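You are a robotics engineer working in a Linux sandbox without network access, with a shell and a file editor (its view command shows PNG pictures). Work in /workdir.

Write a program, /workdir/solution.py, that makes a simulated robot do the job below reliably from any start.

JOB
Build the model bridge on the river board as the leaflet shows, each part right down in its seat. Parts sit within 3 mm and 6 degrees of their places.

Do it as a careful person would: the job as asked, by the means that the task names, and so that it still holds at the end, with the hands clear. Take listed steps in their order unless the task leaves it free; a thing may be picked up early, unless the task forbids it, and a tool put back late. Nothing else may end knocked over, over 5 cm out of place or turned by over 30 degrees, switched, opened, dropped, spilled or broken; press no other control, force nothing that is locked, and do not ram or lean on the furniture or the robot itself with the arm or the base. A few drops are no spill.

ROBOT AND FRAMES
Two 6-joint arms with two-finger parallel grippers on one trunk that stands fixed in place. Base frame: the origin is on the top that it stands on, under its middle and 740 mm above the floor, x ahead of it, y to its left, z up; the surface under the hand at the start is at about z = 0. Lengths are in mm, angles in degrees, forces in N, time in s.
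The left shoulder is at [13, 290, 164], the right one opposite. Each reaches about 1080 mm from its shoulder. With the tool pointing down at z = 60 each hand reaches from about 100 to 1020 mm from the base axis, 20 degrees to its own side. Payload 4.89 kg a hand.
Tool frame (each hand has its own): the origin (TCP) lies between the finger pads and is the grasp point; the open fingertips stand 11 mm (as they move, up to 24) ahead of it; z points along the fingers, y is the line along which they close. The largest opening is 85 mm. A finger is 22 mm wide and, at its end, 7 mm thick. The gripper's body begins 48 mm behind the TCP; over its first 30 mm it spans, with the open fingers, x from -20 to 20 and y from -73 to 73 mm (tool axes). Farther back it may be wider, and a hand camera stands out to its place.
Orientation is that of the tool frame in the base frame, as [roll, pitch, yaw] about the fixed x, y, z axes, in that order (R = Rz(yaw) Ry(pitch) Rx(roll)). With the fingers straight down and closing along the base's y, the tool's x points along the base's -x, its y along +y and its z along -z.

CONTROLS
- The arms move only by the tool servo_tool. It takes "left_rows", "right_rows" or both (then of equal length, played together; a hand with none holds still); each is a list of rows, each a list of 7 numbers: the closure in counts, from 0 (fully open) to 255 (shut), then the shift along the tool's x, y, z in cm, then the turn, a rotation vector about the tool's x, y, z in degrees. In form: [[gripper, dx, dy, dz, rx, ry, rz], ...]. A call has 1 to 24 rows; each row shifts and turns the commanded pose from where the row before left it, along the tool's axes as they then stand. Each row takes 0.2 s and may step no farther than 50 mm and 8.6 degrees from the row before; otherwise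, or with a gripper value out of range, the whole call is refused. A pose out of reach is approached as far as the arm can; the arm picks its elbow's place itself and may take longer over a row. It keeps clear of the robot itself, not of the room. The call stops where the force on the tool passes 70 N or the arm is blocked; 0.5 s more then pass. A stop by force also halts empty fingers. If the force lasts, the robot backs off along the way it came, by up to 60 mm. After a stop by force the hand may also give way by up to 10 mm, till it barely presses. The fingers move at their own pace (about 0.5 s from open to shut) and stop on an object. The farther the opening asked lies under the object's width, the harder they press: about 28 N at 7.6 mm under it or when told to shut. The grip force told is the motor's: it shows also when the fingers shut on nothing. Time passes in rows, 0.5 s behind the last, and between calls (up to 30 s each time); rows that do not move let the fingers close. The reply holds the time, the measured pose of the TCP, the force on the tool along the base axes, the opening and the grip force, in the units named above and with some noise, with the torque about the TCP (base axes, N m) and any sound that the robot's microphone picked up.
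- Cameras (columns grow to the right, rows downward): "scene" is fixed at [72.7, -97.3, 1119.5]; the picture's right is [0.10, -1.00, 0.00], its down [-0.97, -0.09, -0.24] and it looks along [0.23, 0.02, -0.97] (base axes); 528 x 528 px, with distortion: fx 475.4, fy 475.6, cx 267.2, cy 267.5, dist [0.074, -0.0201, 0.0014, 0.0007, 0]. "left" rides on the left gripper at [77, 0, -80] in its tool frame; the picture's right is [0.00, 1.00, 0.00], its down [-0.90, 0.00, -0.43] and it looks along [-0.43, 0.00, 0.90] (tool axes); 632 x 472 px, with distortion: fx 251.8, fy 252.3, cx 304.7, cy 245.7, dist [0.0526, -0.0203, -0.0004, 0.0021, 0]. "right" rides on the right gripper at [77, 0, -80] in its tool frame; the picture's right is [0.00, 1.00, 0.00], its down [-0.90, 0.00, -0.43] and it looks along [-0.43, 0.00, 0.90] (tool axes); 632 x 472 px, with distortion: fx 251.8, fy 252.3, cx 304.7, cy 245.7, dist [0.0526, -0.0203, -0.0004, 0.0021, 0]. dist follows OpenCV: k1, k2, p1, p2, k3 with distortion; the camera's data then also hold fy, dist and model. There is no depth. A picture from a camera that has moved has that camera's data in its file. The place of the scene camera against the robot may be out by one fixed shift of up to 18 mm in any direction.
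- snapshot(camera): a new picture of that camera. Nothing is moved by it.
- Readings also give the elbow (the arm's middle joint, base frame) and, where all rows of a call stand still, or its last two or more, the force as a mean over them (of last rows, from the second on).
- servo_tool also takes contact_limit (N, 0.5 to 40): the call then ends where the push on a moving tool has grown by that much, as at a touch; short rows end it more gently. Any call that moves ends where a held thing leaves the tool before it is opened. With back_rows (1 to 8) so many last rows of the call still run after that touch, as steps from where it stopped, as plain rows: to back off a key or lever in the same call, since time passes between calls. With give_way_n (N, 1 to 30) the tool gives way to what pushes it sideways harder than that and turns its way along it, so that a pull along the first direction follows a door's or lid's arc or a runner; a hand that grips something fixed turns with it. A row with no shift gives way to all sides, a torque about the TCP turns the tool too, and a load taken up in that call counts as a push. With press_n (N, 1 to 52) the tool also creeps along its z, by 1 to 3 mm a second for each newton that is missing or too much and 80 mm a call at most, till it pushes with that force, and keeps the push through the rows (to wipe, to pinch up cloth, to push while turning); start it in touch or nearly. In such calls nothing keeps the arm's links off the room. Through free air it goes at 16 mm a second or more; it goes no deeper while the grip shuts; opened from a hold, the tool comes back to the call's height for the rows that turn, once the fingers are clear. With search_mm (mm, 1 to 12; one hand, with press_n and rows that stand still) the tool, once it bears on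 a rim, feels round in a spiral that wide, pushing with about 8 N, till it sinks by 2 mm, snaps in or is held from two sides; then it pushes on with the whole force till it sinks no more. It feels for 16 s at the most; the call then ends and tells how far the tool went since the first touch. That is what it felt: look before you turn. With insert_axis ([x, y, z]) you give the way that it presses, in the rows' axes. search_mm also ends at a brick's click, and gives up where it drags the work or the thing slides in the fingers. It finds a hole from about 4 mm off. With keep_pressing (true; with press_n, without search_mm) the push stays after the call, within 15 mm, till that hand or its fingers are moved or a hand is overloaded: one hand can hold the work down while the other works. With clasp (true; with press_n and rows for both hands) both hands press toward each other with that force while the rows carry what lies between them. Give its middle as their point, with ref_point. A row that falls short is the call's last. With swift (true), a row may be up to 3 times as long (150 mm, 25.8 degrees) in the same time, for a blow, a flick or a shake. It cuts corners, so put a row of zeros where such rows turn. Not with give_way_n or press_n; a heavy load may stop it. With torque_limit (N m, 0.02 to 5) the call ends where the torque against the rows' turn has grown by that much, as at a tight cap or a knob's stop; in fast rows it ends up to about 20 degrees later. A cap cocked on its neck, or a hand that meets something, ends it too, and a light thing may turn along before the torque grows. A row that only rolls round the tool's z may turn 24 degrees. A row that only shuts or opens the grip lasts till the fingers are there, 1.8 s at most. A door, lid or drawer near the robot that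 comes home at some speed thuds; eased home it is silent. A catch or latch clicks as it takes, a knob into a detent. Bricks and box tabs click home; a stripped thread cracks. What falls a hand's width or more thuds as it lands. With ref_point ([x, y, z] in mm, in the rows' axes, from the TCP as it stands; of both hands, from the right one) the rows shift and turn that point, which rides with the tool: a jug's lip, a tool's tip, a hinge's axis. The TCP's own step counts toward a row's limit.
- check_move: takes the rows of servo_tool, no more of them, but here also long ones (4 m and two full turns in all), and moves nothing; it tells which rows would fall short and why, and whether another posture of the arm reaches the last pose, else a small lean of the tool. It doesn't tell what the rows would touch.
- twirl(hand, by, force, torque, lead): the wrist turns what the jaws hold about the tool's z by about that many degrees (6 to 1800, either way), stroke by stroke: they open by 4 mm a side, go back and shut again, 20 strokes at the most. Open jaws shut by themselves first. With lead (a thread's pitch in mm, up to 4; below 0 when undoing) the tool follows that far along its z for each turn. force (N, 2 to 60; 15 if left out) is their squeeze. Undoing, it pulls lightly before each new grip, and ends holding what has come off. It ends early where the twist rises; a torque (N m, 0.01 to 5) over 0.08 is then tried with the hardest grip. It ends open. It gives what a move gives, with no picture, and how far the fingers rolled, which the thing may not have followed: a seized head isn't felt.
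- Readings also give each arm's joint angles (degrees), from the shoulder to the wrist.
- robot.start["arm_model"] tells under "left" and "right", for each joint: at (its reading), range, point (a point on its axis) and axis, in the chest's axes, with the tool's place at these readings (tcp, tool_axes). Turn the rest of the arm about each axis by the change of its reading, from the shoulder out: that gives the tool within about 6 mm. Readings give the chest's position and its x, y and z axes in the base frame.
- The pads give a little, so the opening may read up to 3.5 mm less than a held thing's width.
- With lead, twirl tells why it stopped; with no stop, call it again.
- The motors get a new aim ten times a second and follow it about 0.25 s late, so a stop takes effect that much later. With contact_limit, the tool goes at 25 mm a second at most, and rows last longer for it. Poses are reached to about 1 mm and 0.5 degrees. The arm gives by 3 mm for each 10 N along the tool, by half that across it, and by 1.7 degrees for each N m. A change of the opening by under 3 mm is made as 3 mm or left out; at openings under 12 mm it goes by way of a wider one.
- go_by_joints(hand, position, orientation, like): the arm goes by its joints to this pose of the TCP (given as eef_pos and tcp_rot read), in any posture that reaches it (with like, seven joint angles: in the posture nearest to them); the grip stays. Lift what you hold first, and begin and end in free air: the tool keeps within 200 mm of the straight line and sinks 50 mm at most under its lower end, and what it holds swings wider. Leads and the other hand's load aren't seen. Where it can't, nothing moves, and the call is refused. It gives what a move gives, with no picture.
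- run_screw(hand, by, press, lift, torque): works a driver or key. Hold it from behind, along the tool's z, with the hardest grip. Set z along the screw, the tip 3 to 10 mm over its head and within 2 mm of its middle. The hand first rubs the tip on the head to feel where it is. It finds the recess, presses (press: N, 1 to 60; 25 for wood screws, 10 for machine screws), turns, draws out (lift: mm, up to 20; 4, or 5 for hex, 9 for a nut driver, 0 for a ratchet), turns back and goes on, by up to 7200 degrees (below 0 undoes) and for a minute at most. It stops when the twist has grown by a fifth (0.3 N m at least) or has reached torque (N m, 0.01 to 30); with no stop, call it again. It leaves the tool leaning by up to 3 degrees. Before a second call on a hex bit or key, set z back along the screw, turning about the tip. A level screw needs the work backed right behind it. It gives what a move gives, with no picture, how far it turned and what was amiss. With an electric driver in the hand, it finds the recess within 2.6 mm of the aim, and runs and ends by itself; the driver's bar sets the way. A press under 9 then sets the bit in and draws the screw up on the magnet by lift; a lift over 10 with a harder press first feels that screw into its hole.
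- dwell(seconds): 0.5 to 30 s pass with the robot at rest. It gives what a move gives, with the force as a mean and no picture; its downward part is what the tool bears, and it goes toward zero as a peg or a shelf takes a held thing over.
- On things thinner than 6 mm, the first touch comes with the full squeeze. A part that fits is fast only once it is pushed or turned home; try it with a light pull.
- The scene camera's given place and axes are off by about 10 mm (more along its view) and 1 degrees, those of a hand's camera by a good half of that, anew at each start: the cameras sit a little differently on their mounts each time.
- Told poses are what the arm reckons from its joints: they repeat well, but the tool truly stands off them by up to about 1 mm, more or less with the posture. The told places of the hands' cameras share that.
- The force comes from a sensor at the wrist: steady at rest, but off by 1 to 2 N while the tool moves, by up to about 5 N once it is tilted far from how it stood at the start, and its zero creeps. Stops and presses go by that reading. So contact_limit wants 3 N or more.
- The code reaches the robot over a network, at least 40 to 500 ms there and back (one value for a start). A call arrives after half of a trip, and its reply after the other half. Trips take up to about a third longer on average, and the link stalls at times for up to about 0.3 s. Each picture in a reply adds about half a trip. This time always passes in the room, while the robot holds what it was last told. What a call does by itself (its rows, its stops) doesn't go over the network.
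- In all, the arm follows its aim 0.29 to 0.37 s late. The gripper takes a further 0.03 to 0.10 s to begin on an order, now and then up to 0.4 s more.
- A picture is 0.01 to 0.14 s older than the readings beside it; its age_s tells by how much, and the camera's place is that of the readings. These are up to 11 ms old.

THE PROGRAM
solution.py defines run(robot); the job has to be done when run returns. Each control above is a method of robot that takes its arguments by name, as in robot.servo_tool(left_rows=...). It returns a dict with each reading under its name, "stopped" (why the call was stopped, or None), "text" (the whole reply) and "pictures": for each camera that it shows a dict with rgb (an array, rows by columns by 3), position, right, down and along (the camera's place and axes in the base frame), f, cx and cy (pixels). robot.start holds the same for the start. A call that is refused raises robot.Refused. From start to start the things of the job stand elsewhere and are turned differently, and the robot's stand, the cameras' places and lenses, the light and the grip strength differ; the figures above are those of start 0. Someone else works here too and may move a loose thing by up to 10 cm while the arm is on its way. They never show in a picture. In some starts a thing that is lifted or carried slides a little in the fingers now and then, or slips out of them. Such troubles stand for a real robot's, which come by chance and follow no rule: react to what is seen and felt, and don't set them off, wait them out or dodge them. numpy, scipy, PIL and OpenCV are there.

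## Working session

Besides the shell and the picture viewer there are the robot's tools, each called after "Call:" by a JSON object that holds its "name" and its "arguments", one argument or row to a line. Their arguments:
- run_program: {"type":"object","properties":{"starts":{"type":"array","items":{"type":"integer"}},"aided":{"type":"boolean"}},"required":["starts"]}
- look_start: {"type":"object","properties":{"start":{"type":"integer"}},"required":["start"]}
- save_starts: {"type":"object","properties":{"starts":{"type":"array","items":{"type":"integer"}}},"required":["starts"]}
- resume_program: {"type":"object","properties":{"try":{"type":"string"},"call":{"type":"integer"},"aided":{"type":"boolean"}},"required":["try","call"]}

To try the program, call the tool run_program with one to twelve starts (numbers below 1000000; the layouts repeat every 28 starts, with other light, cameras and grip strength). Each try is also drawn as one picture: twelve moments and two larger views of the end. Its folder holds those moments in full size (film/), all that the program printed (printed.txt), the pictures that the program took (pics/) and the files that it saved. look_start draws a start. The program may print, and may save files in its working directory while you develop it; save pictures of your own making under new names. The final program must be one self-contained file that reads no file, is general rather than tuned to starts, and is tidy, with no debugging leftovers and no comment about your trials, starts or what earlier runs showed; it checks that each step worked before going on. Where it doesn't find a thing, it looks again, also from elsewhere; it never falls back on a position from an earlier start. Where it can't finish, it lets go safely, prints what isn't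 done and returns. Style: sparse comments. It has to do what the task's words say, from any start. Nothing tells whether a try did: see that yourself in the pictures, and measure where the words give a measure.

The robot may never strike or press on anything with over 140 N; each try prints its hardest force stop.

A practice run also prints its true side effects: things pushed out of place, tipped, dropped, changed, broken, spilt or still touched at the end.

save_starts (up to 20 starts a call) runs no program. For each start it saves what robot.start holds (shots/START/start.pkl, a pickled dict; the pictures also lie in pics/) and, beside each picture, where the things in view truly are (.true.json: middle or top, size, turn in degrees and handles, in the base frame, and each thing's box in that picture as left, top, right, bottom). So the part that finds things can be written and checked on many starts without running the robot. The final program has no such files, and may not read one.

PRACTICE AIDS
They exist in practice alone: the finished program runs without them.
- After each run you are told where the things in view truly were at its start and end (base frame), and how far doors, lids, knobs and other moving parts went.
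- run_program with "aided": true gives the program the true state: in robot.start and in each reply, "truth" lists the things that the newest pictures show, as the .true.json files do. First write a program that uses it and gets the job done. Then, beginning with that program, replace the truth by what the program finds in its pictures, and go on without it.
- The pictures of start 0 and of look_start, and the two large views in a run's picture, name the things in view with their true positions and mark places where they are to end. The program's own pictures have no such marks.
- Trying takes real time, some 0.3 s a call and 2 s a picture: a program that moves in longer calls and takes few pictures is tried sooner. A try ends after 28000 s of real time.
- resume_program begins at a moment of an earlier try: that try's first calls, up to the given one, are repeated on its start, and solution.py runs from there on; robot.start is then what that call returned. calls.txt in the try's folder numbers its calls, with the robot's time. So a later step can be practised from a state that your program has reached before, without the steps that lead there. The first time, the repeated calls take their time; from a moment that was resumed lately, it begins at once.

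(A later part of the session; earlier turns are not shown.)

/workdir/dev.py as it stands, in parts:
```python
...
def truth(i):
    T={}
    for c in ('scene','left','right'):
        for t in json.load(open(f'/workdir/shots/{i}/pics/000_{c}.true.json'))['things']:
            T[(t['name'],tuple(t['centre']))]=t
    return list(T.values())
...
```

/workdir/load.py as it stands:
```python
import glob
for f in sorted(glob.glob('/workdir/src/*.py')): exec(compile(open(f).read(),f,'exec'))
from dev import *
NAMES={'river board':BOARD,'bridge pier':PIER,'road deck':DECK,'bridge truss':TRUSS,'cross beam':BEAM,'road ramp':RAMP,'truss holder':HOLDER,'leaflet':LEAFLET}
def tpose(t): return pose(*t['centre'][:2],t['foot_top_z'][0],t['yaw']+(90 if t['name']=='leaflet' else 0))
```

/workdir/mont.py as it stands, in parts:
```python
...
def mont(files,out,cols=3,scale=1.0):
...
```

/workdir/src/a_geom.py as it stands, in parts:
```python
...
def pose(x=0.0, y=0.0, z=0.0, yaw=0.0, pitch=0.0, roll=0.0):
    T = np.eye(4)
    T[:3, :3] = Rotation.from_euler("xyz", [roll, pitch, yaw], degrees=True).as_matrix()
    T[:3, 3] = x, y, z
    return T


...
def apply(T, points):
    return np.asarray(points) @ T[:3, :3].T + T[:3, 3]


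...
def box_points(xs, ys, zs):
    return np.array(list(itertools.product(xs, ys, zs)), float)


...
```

```bash
cd /workdir && cat t8.py t2.py dev.py mont.py an3.py; cat t_surv.py; ls runs; cat shots/0/pics/000_scene.true.json | head -c 2500
```

```text
exec(open('vdev.py').read())
import sys
good={};bad={}
for i in map(int,sys.argv[1:]):
    L=pickle.load(open(f'runs/007_start{i}/log.pkl','rb')); M,B=calib(i,L) if i!=13 else ({h:np.eye(4) for h in HANDS},None)
    ims=[]; T0=time.time(); V=[mkview(l[0],l[1],l[2],M[l[0]]) for l in L]
    th={(t['name'],tuple(t['centre'])):(NAMES[t['name']],tpose(t)) for t in truth(i)+[t for l in L for t in l[2]['truth']] if t['name'] in NAMES}
    th=list(th.values()); th+=[(RACK,T) for sh,T in th if sh is HOLDER]
    def err(sh,f):
        e=min([untwist(inv(T)@f.T) for s2,T in th if s2 is sh] or [np.full(6,999.)],key=lambda e:np.hypot(*e[:2]))
        e[5]=wrap(e[5],sh.period); return e
    tp=template(LEAFLET); leaves=[]
    for k,v in enumerate(V):
        for seed in tp.seeds(v,v.free>0,0):
            if any(np.linalg.norm(seed[:2]-T[:2,3])<230 for T in leaves): continue
            t0=time.time(); f=tp.find(V,seed,yaws=np.arange(-15,16,5.))
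            if f:
                print(i,k,'leaflet',seed,f'{f.support:.2f} n{f.count} c{f.colour:.2f} s{f.seen:.1f}',err(LEAFLET,f)[[0,1,5]],f'{time.time()-t0:.1f}s')
                if f.support>0.4: leaves.append(f.T)
    for k,v in enumerate(V):
        un=v.free>0; fits=[]
        def paint(sh,T):
            m=np.zeros(un.shape,np.uint8); v.cover(m,apply(T,sh.hull.points),1); un[cv2.dilate(m,np.ones((7,7)))>0]=False
        for sh in (BOARD,RACK,DECK,RAMP,BEAM,PIER):
            tp=template(sh)
            for seed in tp.seeds(v,un,0):
                f=tp.find([v],seed)
                if not f: continue
                e=err(sh,f); ok=np.hypot(*e[:2])<5 and abs(e[5])<5
                (good if ok else bad).setdefault(sh.name,[]).append((f.support,f.colour,f.seen,f.count,i,k,*e[[0,1,5]]))
                fits.append(f)
                if f.support>0.5 and f.colour>0.45: paint(sh,f.T)
        ims.append(draw(v,fits,1,mask=False))
    print(time.time()-T0); mont(ims[:9],f'v/d{i}.png',3)
for n in good:
    g=np.array(good[n]); b=np.array(bad.get(n,np.zeros((0,9))))
    print(n,len(g),'support',np.percentile(g[:,0],[0,10,50]),'colour',np.percentile(g[:,1],[0,10,50]),'bad',len(b))
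    print(b[np.argsort(-b[:,0]-0.5*b[:,1])][:5])
exec(open('vdev.py').read())
ims=[]
for i in (0,2):
  M,B=calib(i,pickle.load(open(f'runs/007_start{i}/log.pkl','rb')),True)
  L=pickle.load(open(f'runs/008_start{i}/log.pkl','rb'))
  for h,r,s,tag,kw in L:
    v=mkview(h,r,s,M[h]); shape=SH[kw['shape']]
    if tag in('hover',):
        f=Fit([v],shape,kw['T'],(5,5,.5,.2,.2,3),search=(4,4,0,0,0,4)); P=f.T
        print(tag,shape.name,f.count,f'{f.support:.2f}',untwist(inv(kw['T'])@f.T),f.doubt)
    elif tag in ('lifted','above'):
        T=v.tool@inv(kw['G'])
        sp=(2,.4,2,.5,2,.5) if abs(kw['G'][1,1])>.5 else (.4,2,2,2,.5,.5)
        f=Fit([v],shape,T,sp,held=True); f.held=True
        print(tag,shape.name,f.count,f'{f.support:.2f}',untwist(inv(T)@f.T),f.doubt)
    else: continue
    if shape in (RAMP,TRUSS): ims.append(draw(v,[f],2,False,False)[100:900,430:830])
mont(ims,'v/a.png',4,1)
import pickle,json,cv2,numpy as np
from mont import mont
np.set_printoptions(precision=2,suppress=True,linewidth=160)
def start(i): return pickle.load(open(f'/workdir/shots/{i}/start.pkl','rb'))
def truth(i):
    T={}
    for c in ('scene','left','right'):
        for t in json.load(open(f'/workdir/shots/{i}/pics/000_{c}.true.json'))['things']:
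            T[(t['name'],tuple(t['centre']))]=t
    return list(T.values())
def proj(p,P):
    R=np.array([p['right'],p['down'],p['along']]);Q=(np.array(P,float).reshape(-1,3)-p['position'])@R.T
    K=np.array([[p['f'],0,p['cx']],[0,p['fy'],p['cy']],[0,0,1]])
    return cv2.projectPoints(Q,np.zeros(3),np.zeros(3),K,np.array(p['dist']))[0].reshape(-1,2)
import sys,cv2,numpy as np
def mont(files,out,cols=3,scale=1.0):
    ims=[]
    for f in files:
        im=cv2.imread(f) if isinstance(f,str) else f.copy()
        if scale!=1: im=cv2.resize(im,None,fx=scale,fy=scale,interpolation=cv2.INTER_CUBIC if scale>1 else cv2.INTER_AREA)
        if isinstance(f,str): cv2.putText(im,f.split('/')[-1],(4,14),0,0.5,(0,255,255),1)
        ims.append(im)
    H=max(i.shape[0] for i in ims);W=max(i.shape[1] for i in ims)
    ims=[cv2.copyMakeBorder(i,0,H-i.shape[0],0,W-i.shape[1],0) for i in ims]
    while len(ims)%cols: ims.append(np.zeros_like(ims[0]))
    cv2.imwrite(out,np.vstack([np.hstack(ims[r:r+cols]) for r in range(0,len(ims),cols)]))
if __name__=='__main__':
    mont(sys.argv[4:],sys.argv[1],int(sys.argv[2]),float(sys.argv[3]))
exec(open('load.py').read())
import time
for i in range(28):
    tr=truth(i)
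    th=[(NAMES[t['name']],tpose(t)) for t in tr if t['name'] in NAMES and not (t['name']=='leaflet' and abs(t['centre'][1]-[u for u in tr if u['name']=='river board'][0]['centre'][1])>400)] if any(u['name']=='river board' for u in tr) else []
    oth=[Solid(apply(pose(*t['centre'],t['yaw']),box_points(*[(-s/2,s/2) for s in t['size']]))) for t in tr if t['name'] not in NAMES]
    if not th: print(i,'no board');continue
    B=[T for s,T in th if s is BOARD][0]
    built=[]; out=[]; t0=time.time()
    for step in STEPS:
        for shape,seat,depth in step:
            cands=[k for k,(s,T) in enumerate(th) if s is shape]
            G=grips(shape)
            def sol(skip): return [b.moved(T) for k,(s,T) in enumerate(th) if k!=skip for b in s.bodies]+[b.moved(T) for s,T in built for b in s.bodies]+oth
            best=None; seatbest={}
            ok_seat={}
            for h in HANDS:
                for sym in range(0,360,shape.period):
                    P=[B@seat@pose(yaw=sym)@g.T for g in G]
                    sl=stances(h,P)
                    for j,g in enumerate(G):
                        if sl[j]>2 and (h,j) not in ok_seat and descent_room(h,P[j],g.width+8,sol(-1))>1.5:
                            ok_seat[h,j]=1; seatbest[h]=min(seatbest.get(h,99),g.cost)
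            pickbest=99
            for k in cands:
                for h in HANDS:
                    P=[th[k][1]@g.T for g in G]; sl=stances(h,P)
                    for j,g in enumerate(G):
                        if sl[j]>2 and (g.cost<pickbest or ((h,j) in ok_seat and (best is None or g.cost<best[0]))):
                            r=descent_room(h,P[j],min(85,g.width+20),sol(k))
                            if r>1.5:
                                pickbest=min(pickbest,g.cost)
                                if (h,j) in ok_seat and (best is None or g.cost<best[0]): best=(g.cost,k,h,r)
            if not cands: out.append(shape.name[0]+':?')
            elif best is None:
                out.append(f"{shape.name}:T(p{pickbest:.1f} s{min(seatbest.values(),default=99):.1f})"); th.pop(cands[0])
            else:
                out.append(f"{shape.name[0]}{best[2][0].upper()}{best[0]:.1f}"+(f"[{best[3]:.0f}]" if best[3]<8 and shape is not TRUSS else '')); th.pop(best[1])
            built.append((shape,B@seat))
    print(i,B[:2,3],' '.join(out),f'{time.time()-t0:.0f}s',flush=True)
import pickle
def run(robot):
    tr=robot.start['truth']; b=[t for t in tr if t['name']=='river board'][0]['centre']
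    leaf=[Solid(box_points((400,800),(b[1]-400,b[1]+400),(0,265)))]
    A=Arms(robot,lambda:leaf); log=[]
    for h in HANDS:
        if A.aim[h][2,3]<330: A.line(h,raised(A.aim[h],330-A.aim[h][2,3]))
    for h in HANDS:
        s=-SIDE[h]
        for T in (tool(430,s*380,330,0,10),tool(260,s*130,320,-s*10,15),tool(270,s*110,200,-s*90,0),tool(230,s*20,200,0,15),tool(170,s*80,200,s*60,0)):
            ok=A.travel(h,T); print(h,T[:3,3],ok,A.reading['t'])
            if ok: log.append((h,dict(A.reading),robot.snapshot(camera=h)))
    pickle.dump(log,open('log.pkl','wb'))
003_start0
004_start0
005_start0
006_start1
007_start0
007_start13
007_start2
007_start24
007_start5
007_start7
008_start0
008_start2
{"time_s": 0.0, "things": [{"name": "river board", "centre": [198.0, 80.0, 10.0], "size": [450.0, 110.0, 20.0], "yaw": 75.0, "tilt": 0, "foot_top_z": [0.0, 20.0], "box": [93, 266, 292, 380]}, {"name": "bridge pier", "centre": [454.0, 220.0, 23.0], "size": [24.0, 56.0, 46.0], "yaw": -143.0, "tilt": 0, "foot_top_z": [0.0, 46.0], "box": [135, 199, 164, 222]}, {"name": "road ramp", "centre": [203.0, -286.0, 24.0], "size": [110.0, 44.0, 48.0], "yaw": 10.0, "tilt": 0, "foot_top_z": [0.0, 48.0], "box": [338, 307, 363, 343]}, {"name": "bridge pier", "centre": [461.0, 317.0, 23.0], "size": [24.0, 56.0, 46.0], "yaw": -171.0, "tilt": 0, "foot_top_z": [0.0, 46.0], "box": [96, 196, 124, 211]}, {"name": "road ramp", "centre": [366.0, -448.0, 24.0], "size": [110.0, 44.0, 48.0], "yaw": 16.0, "tilt": 0, "foot_top_z": [0.0, 48.0], "box": [408, 245, 440, 298]}, {"name": "road deck", "centre": [290.0, 425.0, 7.0], "size": [206.0, 58.0, 14.0], "yaw": -31.0, "tilt": 0, "foot_top_z": [0.0, 14.0], "box": [11, 227, 93, 311]}, {"name": "bridge truss", "centre": [410.0, -4.0, 48.0], "size": [168.0, 6.0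, 72.0], "yaw": -113.0, "tilt": 0, "foot_top_z": [12.0, 84.0], "box": [208, 215, 271, 254]}, {"name": "bridge truss", "centre": [451.0, -21.0, 48.0], "size": [168.0, 6.0, 72.0], "yaw": -113.0, "tilt": 0, "foot_top_z": [12.0, 84.0], "box": [217, 199, 280, 238]}, {"name": "cross beam", "centre": [445.0, 116.0, 10.0], "size": [10.0, 62.0, 20.0], "yaw": -127.0, "tilt": 0, "foot_top_z": [0.0, 20.0], "box": [182, 207, 203, 230]}, {"name": "cross beam", "centre": [450.0, -378.0, 10.0], "size": [10.0, 62.0, 20.0], "yaw": -112.0, "tilt": 0, "foot_top_z": [0.0, 20.0], "box": [387, 223, 404, 249]}, {"name": "cross beam", "centre": [488.0, -232.0, 10.0], "size": [10.0, 62.0, 20.0], "yaw": -99.0, "tilt": 0, "foot_top_z": [0.0, 20.0], "box": [331, 202, 342, 229]}, {"name": "leaflet", "centre": [615.0, 6.0, 133.0], "size": [420.0, 193.0, 265.0], "yaw": -89.0, "tilt": 0, "foot_top_z": [0.0, 265.0], "box": [143, 71, 346, 202]}, {"name": "truss holder", "centre": [430.0, -13.0, 13.0], "size": [110.0, 76.0, 26.0], "yaw": -113.0, "tilt": 0, "foot_top_z": [0.0, 26.0], "box": [216, 207, 269, 254]}]}
```

View /workdir/start0/pics/000_scene.png

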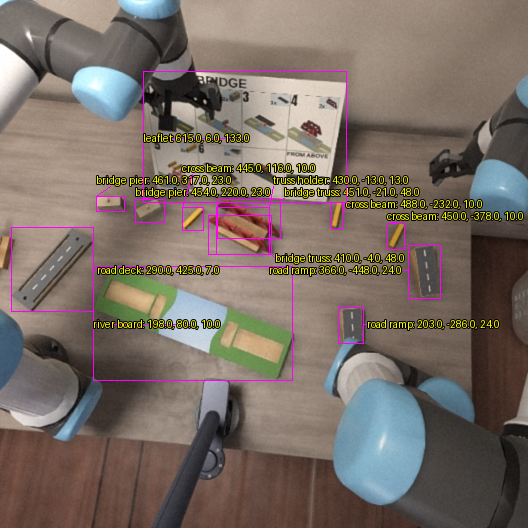

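```bash
cd /workdir && cat > an4.py <<'E'
exec(open('load.py').read())
ims=[]
for i in range(28):
    im=np.full((330,560,3),255,np.uint8)
    def P(p): return np.c_[280-p[:,1]*0.3,260-p[:,0]*0.3].astype(np.int32)
    for t in truth(i):
        c=apply(pose(*t['centre'],t['yaw']),box_points(*[(-s/2,s/2) for s in t['size']]))
        col={'river board':(0,160,0),'bridge pier':(120,120,120),'road deck':(0,0,0),'bridge truss':(0,0,255),'cross beam':(0,200,255),'road ramp':(200,100,0),'truss holder':(0,100,160),'leaflet':(200,0,200)}.get(t['name'],(255,0,0))
        cv2.polylines(im,[cv2.convexHull(P(c))],True,col,1,cv2.LINE_AA)
    for y in (420,-420): cv2.circle(im,tuple(P(np.array([[60,y]]))[0].tolist()),20,(150,150,150),-1)
    cv2.circle(im,tuple(P(np.array([[0,0]]))[0].tolist()),15,(150,150,150),-1)
    cv2.putText(im,str(i),(4,20),0,0.7,(0,0,0),2); cv2.rectangle(im,(0,0),(559,329),(0,0,0))
    ims.append(im[30:] if False else im)
mont(ims,'v/lay.png',4,0.85)
names={}
for i in range(28):
    for t in truth(i): names.setdefault(t['name'],[]).append((i,*t['centre'],*t['size']))
for n,v in names.items():
    v=np.array(v); print(n,len(v),v[:,1:4].min(0),v[:,1:4].max(0),v[0,4:])
E
python an4.py
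```

```text
river board 28 [ 139. -382.   10.] [297. 110.  10.] [450. 110.  20.]
bridge pier 54 [ -82. -167.   23.] [476. 486.  23.] [24. 56. 46.]
road ramp 55 [  92. -852.   24.] [559.  45.  24.] [110.  44.  48.]
road deck 28 [218.  -9.   7.] [461. 494.   7.] [206.  58.  14.]
bridge truss 56 [ 264. -452.   48.] [461. 175.  48.] [168.   6.  72.]
cross beam 81 [  79. -804.   10.] [544. 239.  10.] [10. 62. 20.]
leaflet 25 [ 457. -359.  133.] [615. 150. 133.] [420. 193. 265.]
truss holder 25 [ 285. -385.   13.] [439. 102.  13.] [110.  76.  26.]
antler piece 4 [265. 149.  56.] [315. 599.  56.] [  6. 156.  88.]
moose muzzle 4 [265. 187.  38.] [315. 637.  38.] [ 6. 36. 52.]
fir sapling 3 [265. 225.  44.] [315. 675.  44.] [ 6. 42. 63.]
moose scarf 3 [265. 263.  43.] [315. 713.  43.] [ 6. 46. 62.]
slotted holder 3 [265. 225.  13.] [315. 675.  13.] [190.  74.  26.]
```

View /workdir/v/lay.png

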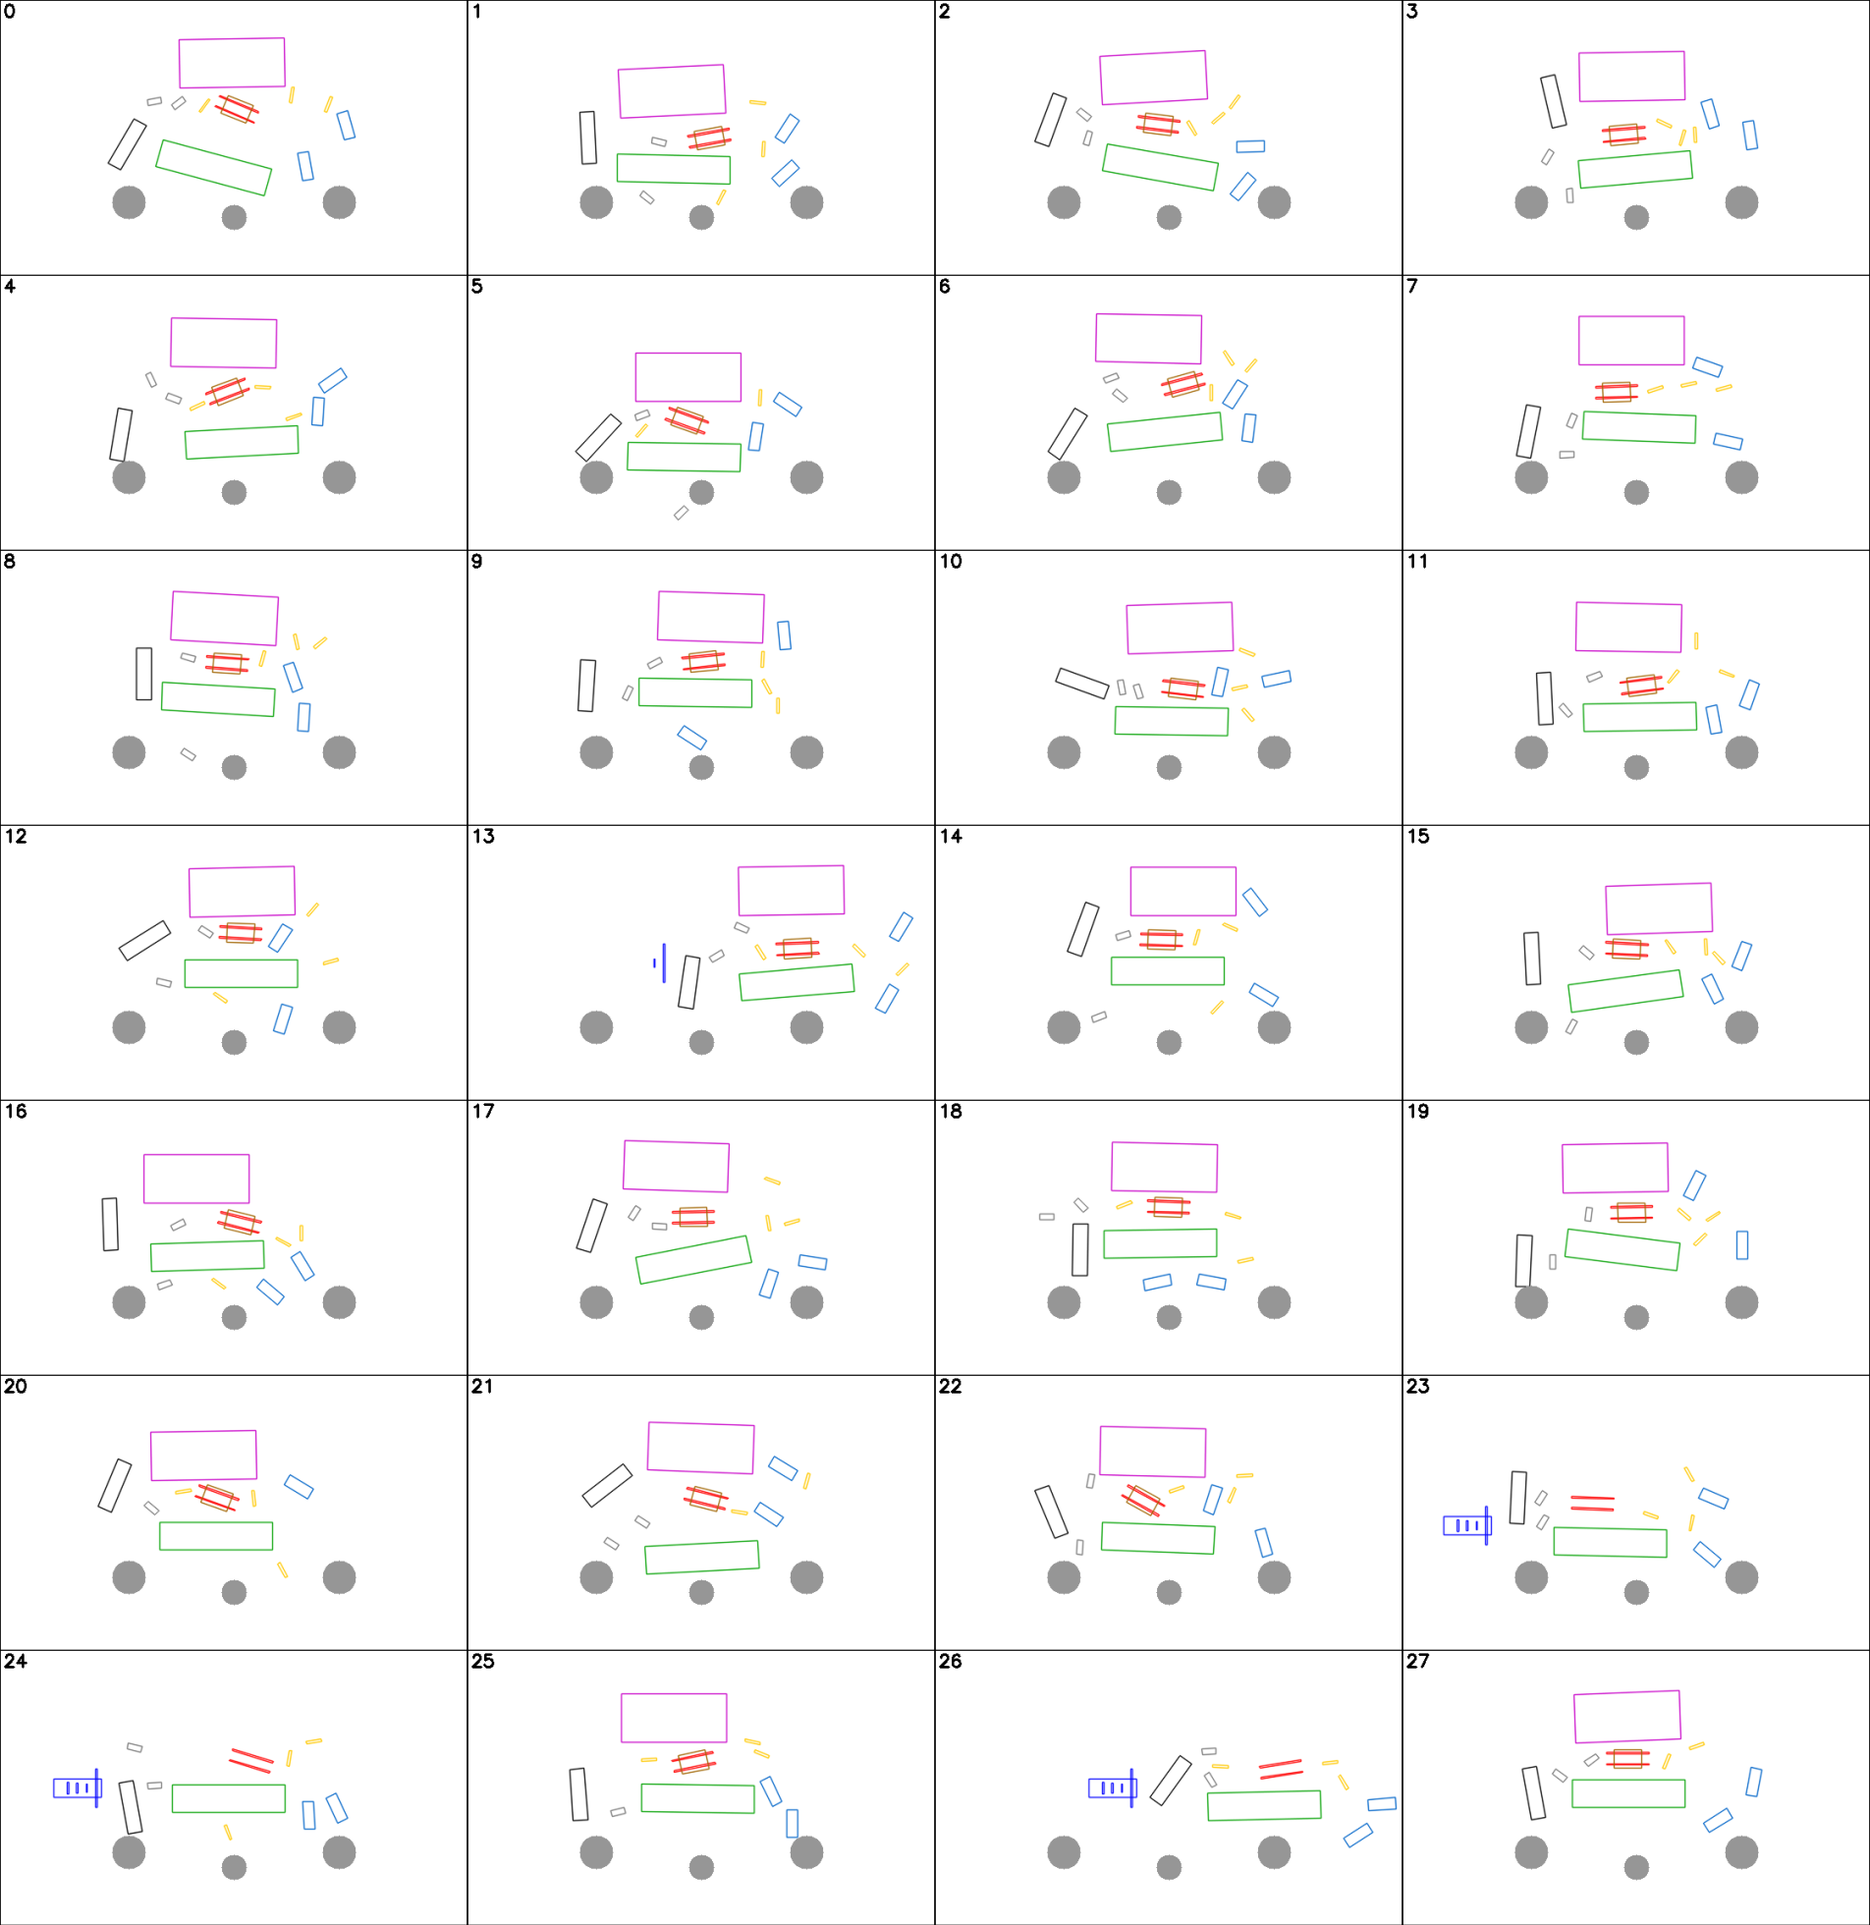

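```bash
cd /workdir && df -h . | tail -1; cut -c1-230 runs/008_start0/printed.txt | head -70; ls runs/008_start0 runs/008_start0/pics | head -20; head -c 900 runs/008_start0/calls.txt; cat runs/008_start0/pics/*left.json | head -c 900
```

```text
/dev/vda        252G  1.8G   80G   3% /
pier left 0.4 stop None gap 24.0 F [-0.3 -0.1  0.2] t 11.3
  above True None gap 24.0 F [ 0.1 -0.3 -0.5]
  down stopped in row 6 (left hand): the force  [ 0.7  0.1 -2.5 -0.  -0.   0.1] [ 0.  -0.3  0.7]
  press [ 0.8  0.2 -2.4  0.1  0.   0.1] [-2.8  1.6 11.1] None
  search [ 0.4  1.4 -2.4  0.7  0.1  0.1] [-0.4  1.4  8.1] t: 28.7 left_eef_pos: [220.8, 163.5, 50.3] left_tcp_rot: [-179.3, -0.1, -15.1] left_wrist_force: [0.1, 0.4, 0.4] left_mean force: [-0.41, 1.44, 8.11] left_moment: [-0.11, 0
  truth [-0.9 -0.5  2.   0.   0.   0. ] 0 t 31.8
pier left 0.4 stop None gap 24.0 F [0.1 0.2 0.2] t 42.5
  above True None gap 24.0 F [-0.1  0.1 -0. ]
  down stopped in row 5 (left hand): the force  [ 0.   0.5 -7.3 -0.1 -0.2 -0. ] [-0.9 -0.1  0.8]
  press [-0.7  0.9 -5.  -0.1 -0.1 -0. ] [-5.4  2.4  9. ] None
  search [-2.1  2.4 -1.3  0.6 -1.3  0.3] [0.4 0.2 8. ] t: 61.9 left_eef_pos: [172.6, -6.8, 49.2] left_tcp_rot: [-179.4, 1.3, -15.3] left_wrist_force: [-0.2, -0.2, 1.3] left_mean force: [0.4, 0.16, 8.03] left_moment: [-0.01, 0.0, 0
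  truth [-2.5  1.6  2.   0.   0.   0. ] 0 t 65.2
deck left 0.7 stop None gap 58.0 F [-0.3 -0.1  1. ] t 77.7
  above True None gap 58.4 F [ 0.5 -0.1 -1.1]
  down stopped in row 5 (left hand): the force  [  2.1  -0.2 -13.3   0.1   0.3   0.1] [0.3 0.1 0.6]
  press [ 2.5 -0.1 -9.5 -0.1 -0.2 -0. ] [-0.4  1.   4.5] None
  search [ 4.6  0.2 -1.3 -0.1 -0.4  0.7] [-2.  -0.7  6.2] t: 96.7 left_eef_pos: [197.1, 77.4, 71.1] left_tcp_rot: [180.0, -9.6, -105.7] left_wrist_force: [0.2, 1.0, 0.1] left_mean force: [-2.0, -0.74, 6.15] left_moment: [0.07, 0.0
  truth [-2.2  0.4  2.   0.   0.  -1. ] 0 t 100.6
truss right 0.5 stop None gap 6.0 F [ 0.2 -0.3  0.3] t 110.9
  above True None gap 6.0 F [ 0.3 -0.1 -0.5]
  down stopped in row 5 (right hand): the force [-0.9 -0.  -9.8 -0.2 -0.1  0.1] [ 0.5 -0.4  1.1]
  press [-1.2 -0.1 -9.7 -0.2 -0.2 -0. ] [-0.9 -1.6 10.8] None
  search [-5.3  0.4 -5.  -0.2 -1.3  0.7] [-0.6 -1.1  7.6] t: 138.8 left_eef_pos: [454.1, 488.8, 380.2] left_tcp_rot: [179.9, 0.1, -169.8] left_wrist_force: [-0.2, -0.1, -0.9] left_mean force: [-0.13, -0.1, -0.53] left_moment: [0.0
  truth [ 6.4  0.4  1.   0.   0.  -1. ] 3 t 142.2
truss right 0.6 stop None gap 6.0 F [ 0.1 -0.2  0.1] t 154.4
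  above True None gap 6.0 F [ 0.4  0.  -0.3]
  down stopped in row 5 (right hand): the force [ -0.1  -0.2 -10.4   0.   -0.1   0.3] [ 0.3 -0.5  1.4]
  press [ -0.4  -0.5 -10.1   0.1  -0.1   0.3] [-1.  -2.2 10.4] None
  search [ 2.3  1.  -4.8  0.1 -1.3 -0.2] [-0.4 -2.2  7.7] t: 172.1 left_eef_pos: [454.1, 488.8, 380.2] left_tcp_rot: [179.9, 0.1, -169.8] left_wrist_force: [-0.2, -0.2, -0.7] left_mean force: [-0.18, -0.23, -0.57] left_moment: [0.
  truth [-1.3 -0.1  1.   0.   0.   0. ] 0 t 175.4
beam right 0.5 stop None gap 10.0 F [ 0.1 -0.2  0.3] t 184.7
  above True None gap 10.0 F [ 0.2 -0.1 -0.2]
  down stopped in row 6 (right hand): the force [  0.2  -0.7 -12.    0.2   0.2  -0.1] [-0.4  0.   1.3]
  press [  0.4  -0.9 -11.4   0.3  -0.2  -0.1] [-0.6 -1.3 10.2] None
  search [  0.6  -1.2 -11.6   0.1  -0.2  -0.1] [-0.4 -0.9  7.8] t: 214.8 left_eef_pos: [454.1, 488.8, 380.3] left_tcp_rot: [179.9, 0.1, -169.8] left_wrist_force: [-0.4, 0.0, -0.5] left_mean force: [-0.13, -0.13, -0.43] left_moment
  truth [ 0.5 -1.9  1.   0.   0.  -2. ] 12 t 218.6
beam left 0.5 stop None gap 10.0 F [-0.1  0.2  0.2] t 227.6
  above True None gap 10.0 F [ 0.4  0.1 -0.1]
  down stopped in row 5 (left hand): the force  [  0.6   0.5 -13.3   0.    0.2  -0.3] [ 0.  -0.1  0.8]
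  press [  1.5   0.7 -11.5   0.    0.1  -0.3] [0.4 0.7 8.6] None
  search [ 1.3  1.2 -9.7  0.2  0.2 -1. ] [0.3 0.1 8. ] t: 263.2 left_eef_pos: [209.8, 119.1, 148.9] left_tcp_rot: [-179.8, -0.2, -14.0] left_wrist_force: [0.5, 0.9, 6.2] left_mean force: [0.26, 0.13, 7.97] left_moment: [0.1, 0.1, 
  truth [-1.5 -0.5  1.   0.   0.   0. ] 14 t 267.3
beam right 0.9 stop None gap 10.0 F [ 0.3 -0.   0.1] t 275.4
  above True None gap 10.0 F [-0.4 -0.1 -0.4]
  down stopped in row 6 (right hand): the force [ 0.2  1.1 -7.4  0.2  0.2 -0.2] [-0.2 -0.7 -0.3]
  press [ 1.6  0.1 -5.7  0.2  0.2 -0.1] [-1.2 -2.7 10.4] None
  search [ 0.6  5.9 -4.3  0.4 -0.1 -0.9] [-1.1 -1.   8.2] t: 313.5 left_eef_pos: [458.5, 487.4, 376.9] left_tcp_rot: [-179.8, -0.2, -170.7] left_wrist_force: [-0.3, -0.3, 0.2] left_mean force: [-0.45, -0.18, 0.01] left_moment: [0.
  truth [-5.  -2.2  1.   0.   0.   2. ] 9 t 317.3
ramp right 0.3 stop None gap 44.0 F [-0.1 -0.2  0.5] t 328.9
Traceback (most recent call last):
  File "solution.py", line 594, in run
    try: ok=A.travel(h,raised(Q,depth+12))
            ~~~~~~~~^^^^^^^^^^^^^^^^^^^^^^
  File "solution.py", line 504, in travel
    stop = self.play(hand, path, still=2)
  File "solution.py", line 427, in play
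    self.reading = self.robot.servo_tool(**{hand + "_rows": self.rows(hand, chunk)}, **options)
                   ~~~~~~~~~~~~~~~~~~~~~^^^^^^^^^^^^^^^^^^^^^^^^^^^^^^^^^^^^^^^^^^^^^^^^^^^^^^^
Refused: row 19 steps farther than a row can; nothing moved
runs/008_start0:
calls.txt
film
film.png
log.pkl
pics
printed.txt
solution.py

runs/008_start0/pics:
000_left.json
000_left.png
000_right.json
000_right.png
000_scene.json
000_scene.png
006_left.json
006_left.png
012_left.json
012_left.png
1 0.9 s servo_tool
2 2.1 s servo_tool
3 2.7 s check_move
4 6.4 s servo_tool
5 6.6 s snapshot
6 7.8 s servo_tool
7 9.9 s servo_tool
8 11.3 s servo_tool
9 13.0 s servo_tool
10 13.2 s snapshot
11 13.4 s check_move
12 18.7 s servo_tool
13 18.9 s snapshot
14 21.0 s servo_tool
15 22.7 s servo_tool
16 28.7 s servo_tool
17 28.8 s snapshot
18 30.0 s servo_tool
19 31.8 s servo_tool
20 31.9 s snapshot
21 32.2 s check_move
22 37.5 s servo_tool
23 37.7 s snapshot
24 38.9 s servo_tool
25 41.1 s servo_tool
26 42.5 s servo_tool
27 44.2 s servo_tool
28 44.4 s snapshot
29 44.6 s check_move
30 50.1 s servo_tool
31 51.3 s servo_tool
32 51.4 s snapshot
33 53.2 s servo_tool
34 55.0 s servo_tool
35 61.9 s servo_tool
36 62.0 s snapshot
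37 63.4 s servo_tool
38 65.2 s servo_tool
39 65.3 s snapshot
40 65.9 s check_move
41 71.6 s servo_tool
42 72.8 s servo_tool
43 72.9 s snapshot
44 74.2 s servo_tool
45 76.3 s serv{"position": [475.2, 100.6, 386.7], "right": [-0.0027, 1.0, 0.0027], "down": [0.9026, 0.0012, 0.4304], "along": [0.4304, 0.0036, -0.9027], "f": 251.8, "cx": 304.7, "cy": 245.7, "fy": 252.3, "dist": [0.0526, -0.0203, -0.0004, 0.0021, 0], "model": "radial", "age_s": 0.109}{"position": [448.6, 393.3, 175.8], "right": [0.987, 0.1606, -0.0001], "down": [0.1454, -0.8929, 0.4262], "along": [0.0683, -0.4207, -0.9046], "f": 251.8, "cx": 304.7, "cy": 245.7, "fy": 252.3, "dist": [0.0526, -0.0203, -0.0004, 0.0021, 0], "model": "radial", "age_s": 0.121}{"position": [448.7, 393.6, 156.0], "right": [0.987, 0.1606, 0.0003], "down": [0.1451, -0.893, 0.4262], "along": [0.0688, -0.4206, -0.9046], "f": 251.8, "cx": 304.7, "cy": 245.7, "fy": 252.3, "dist": [0.0526, -0.0203, -0.0004, 0.0021, 0], "model": "radial", "age_s": 0.1}{"position": [295.3, 145.5, 147.4], "right": [-0.2599, -0.9656, -0.0035], "down": [
```

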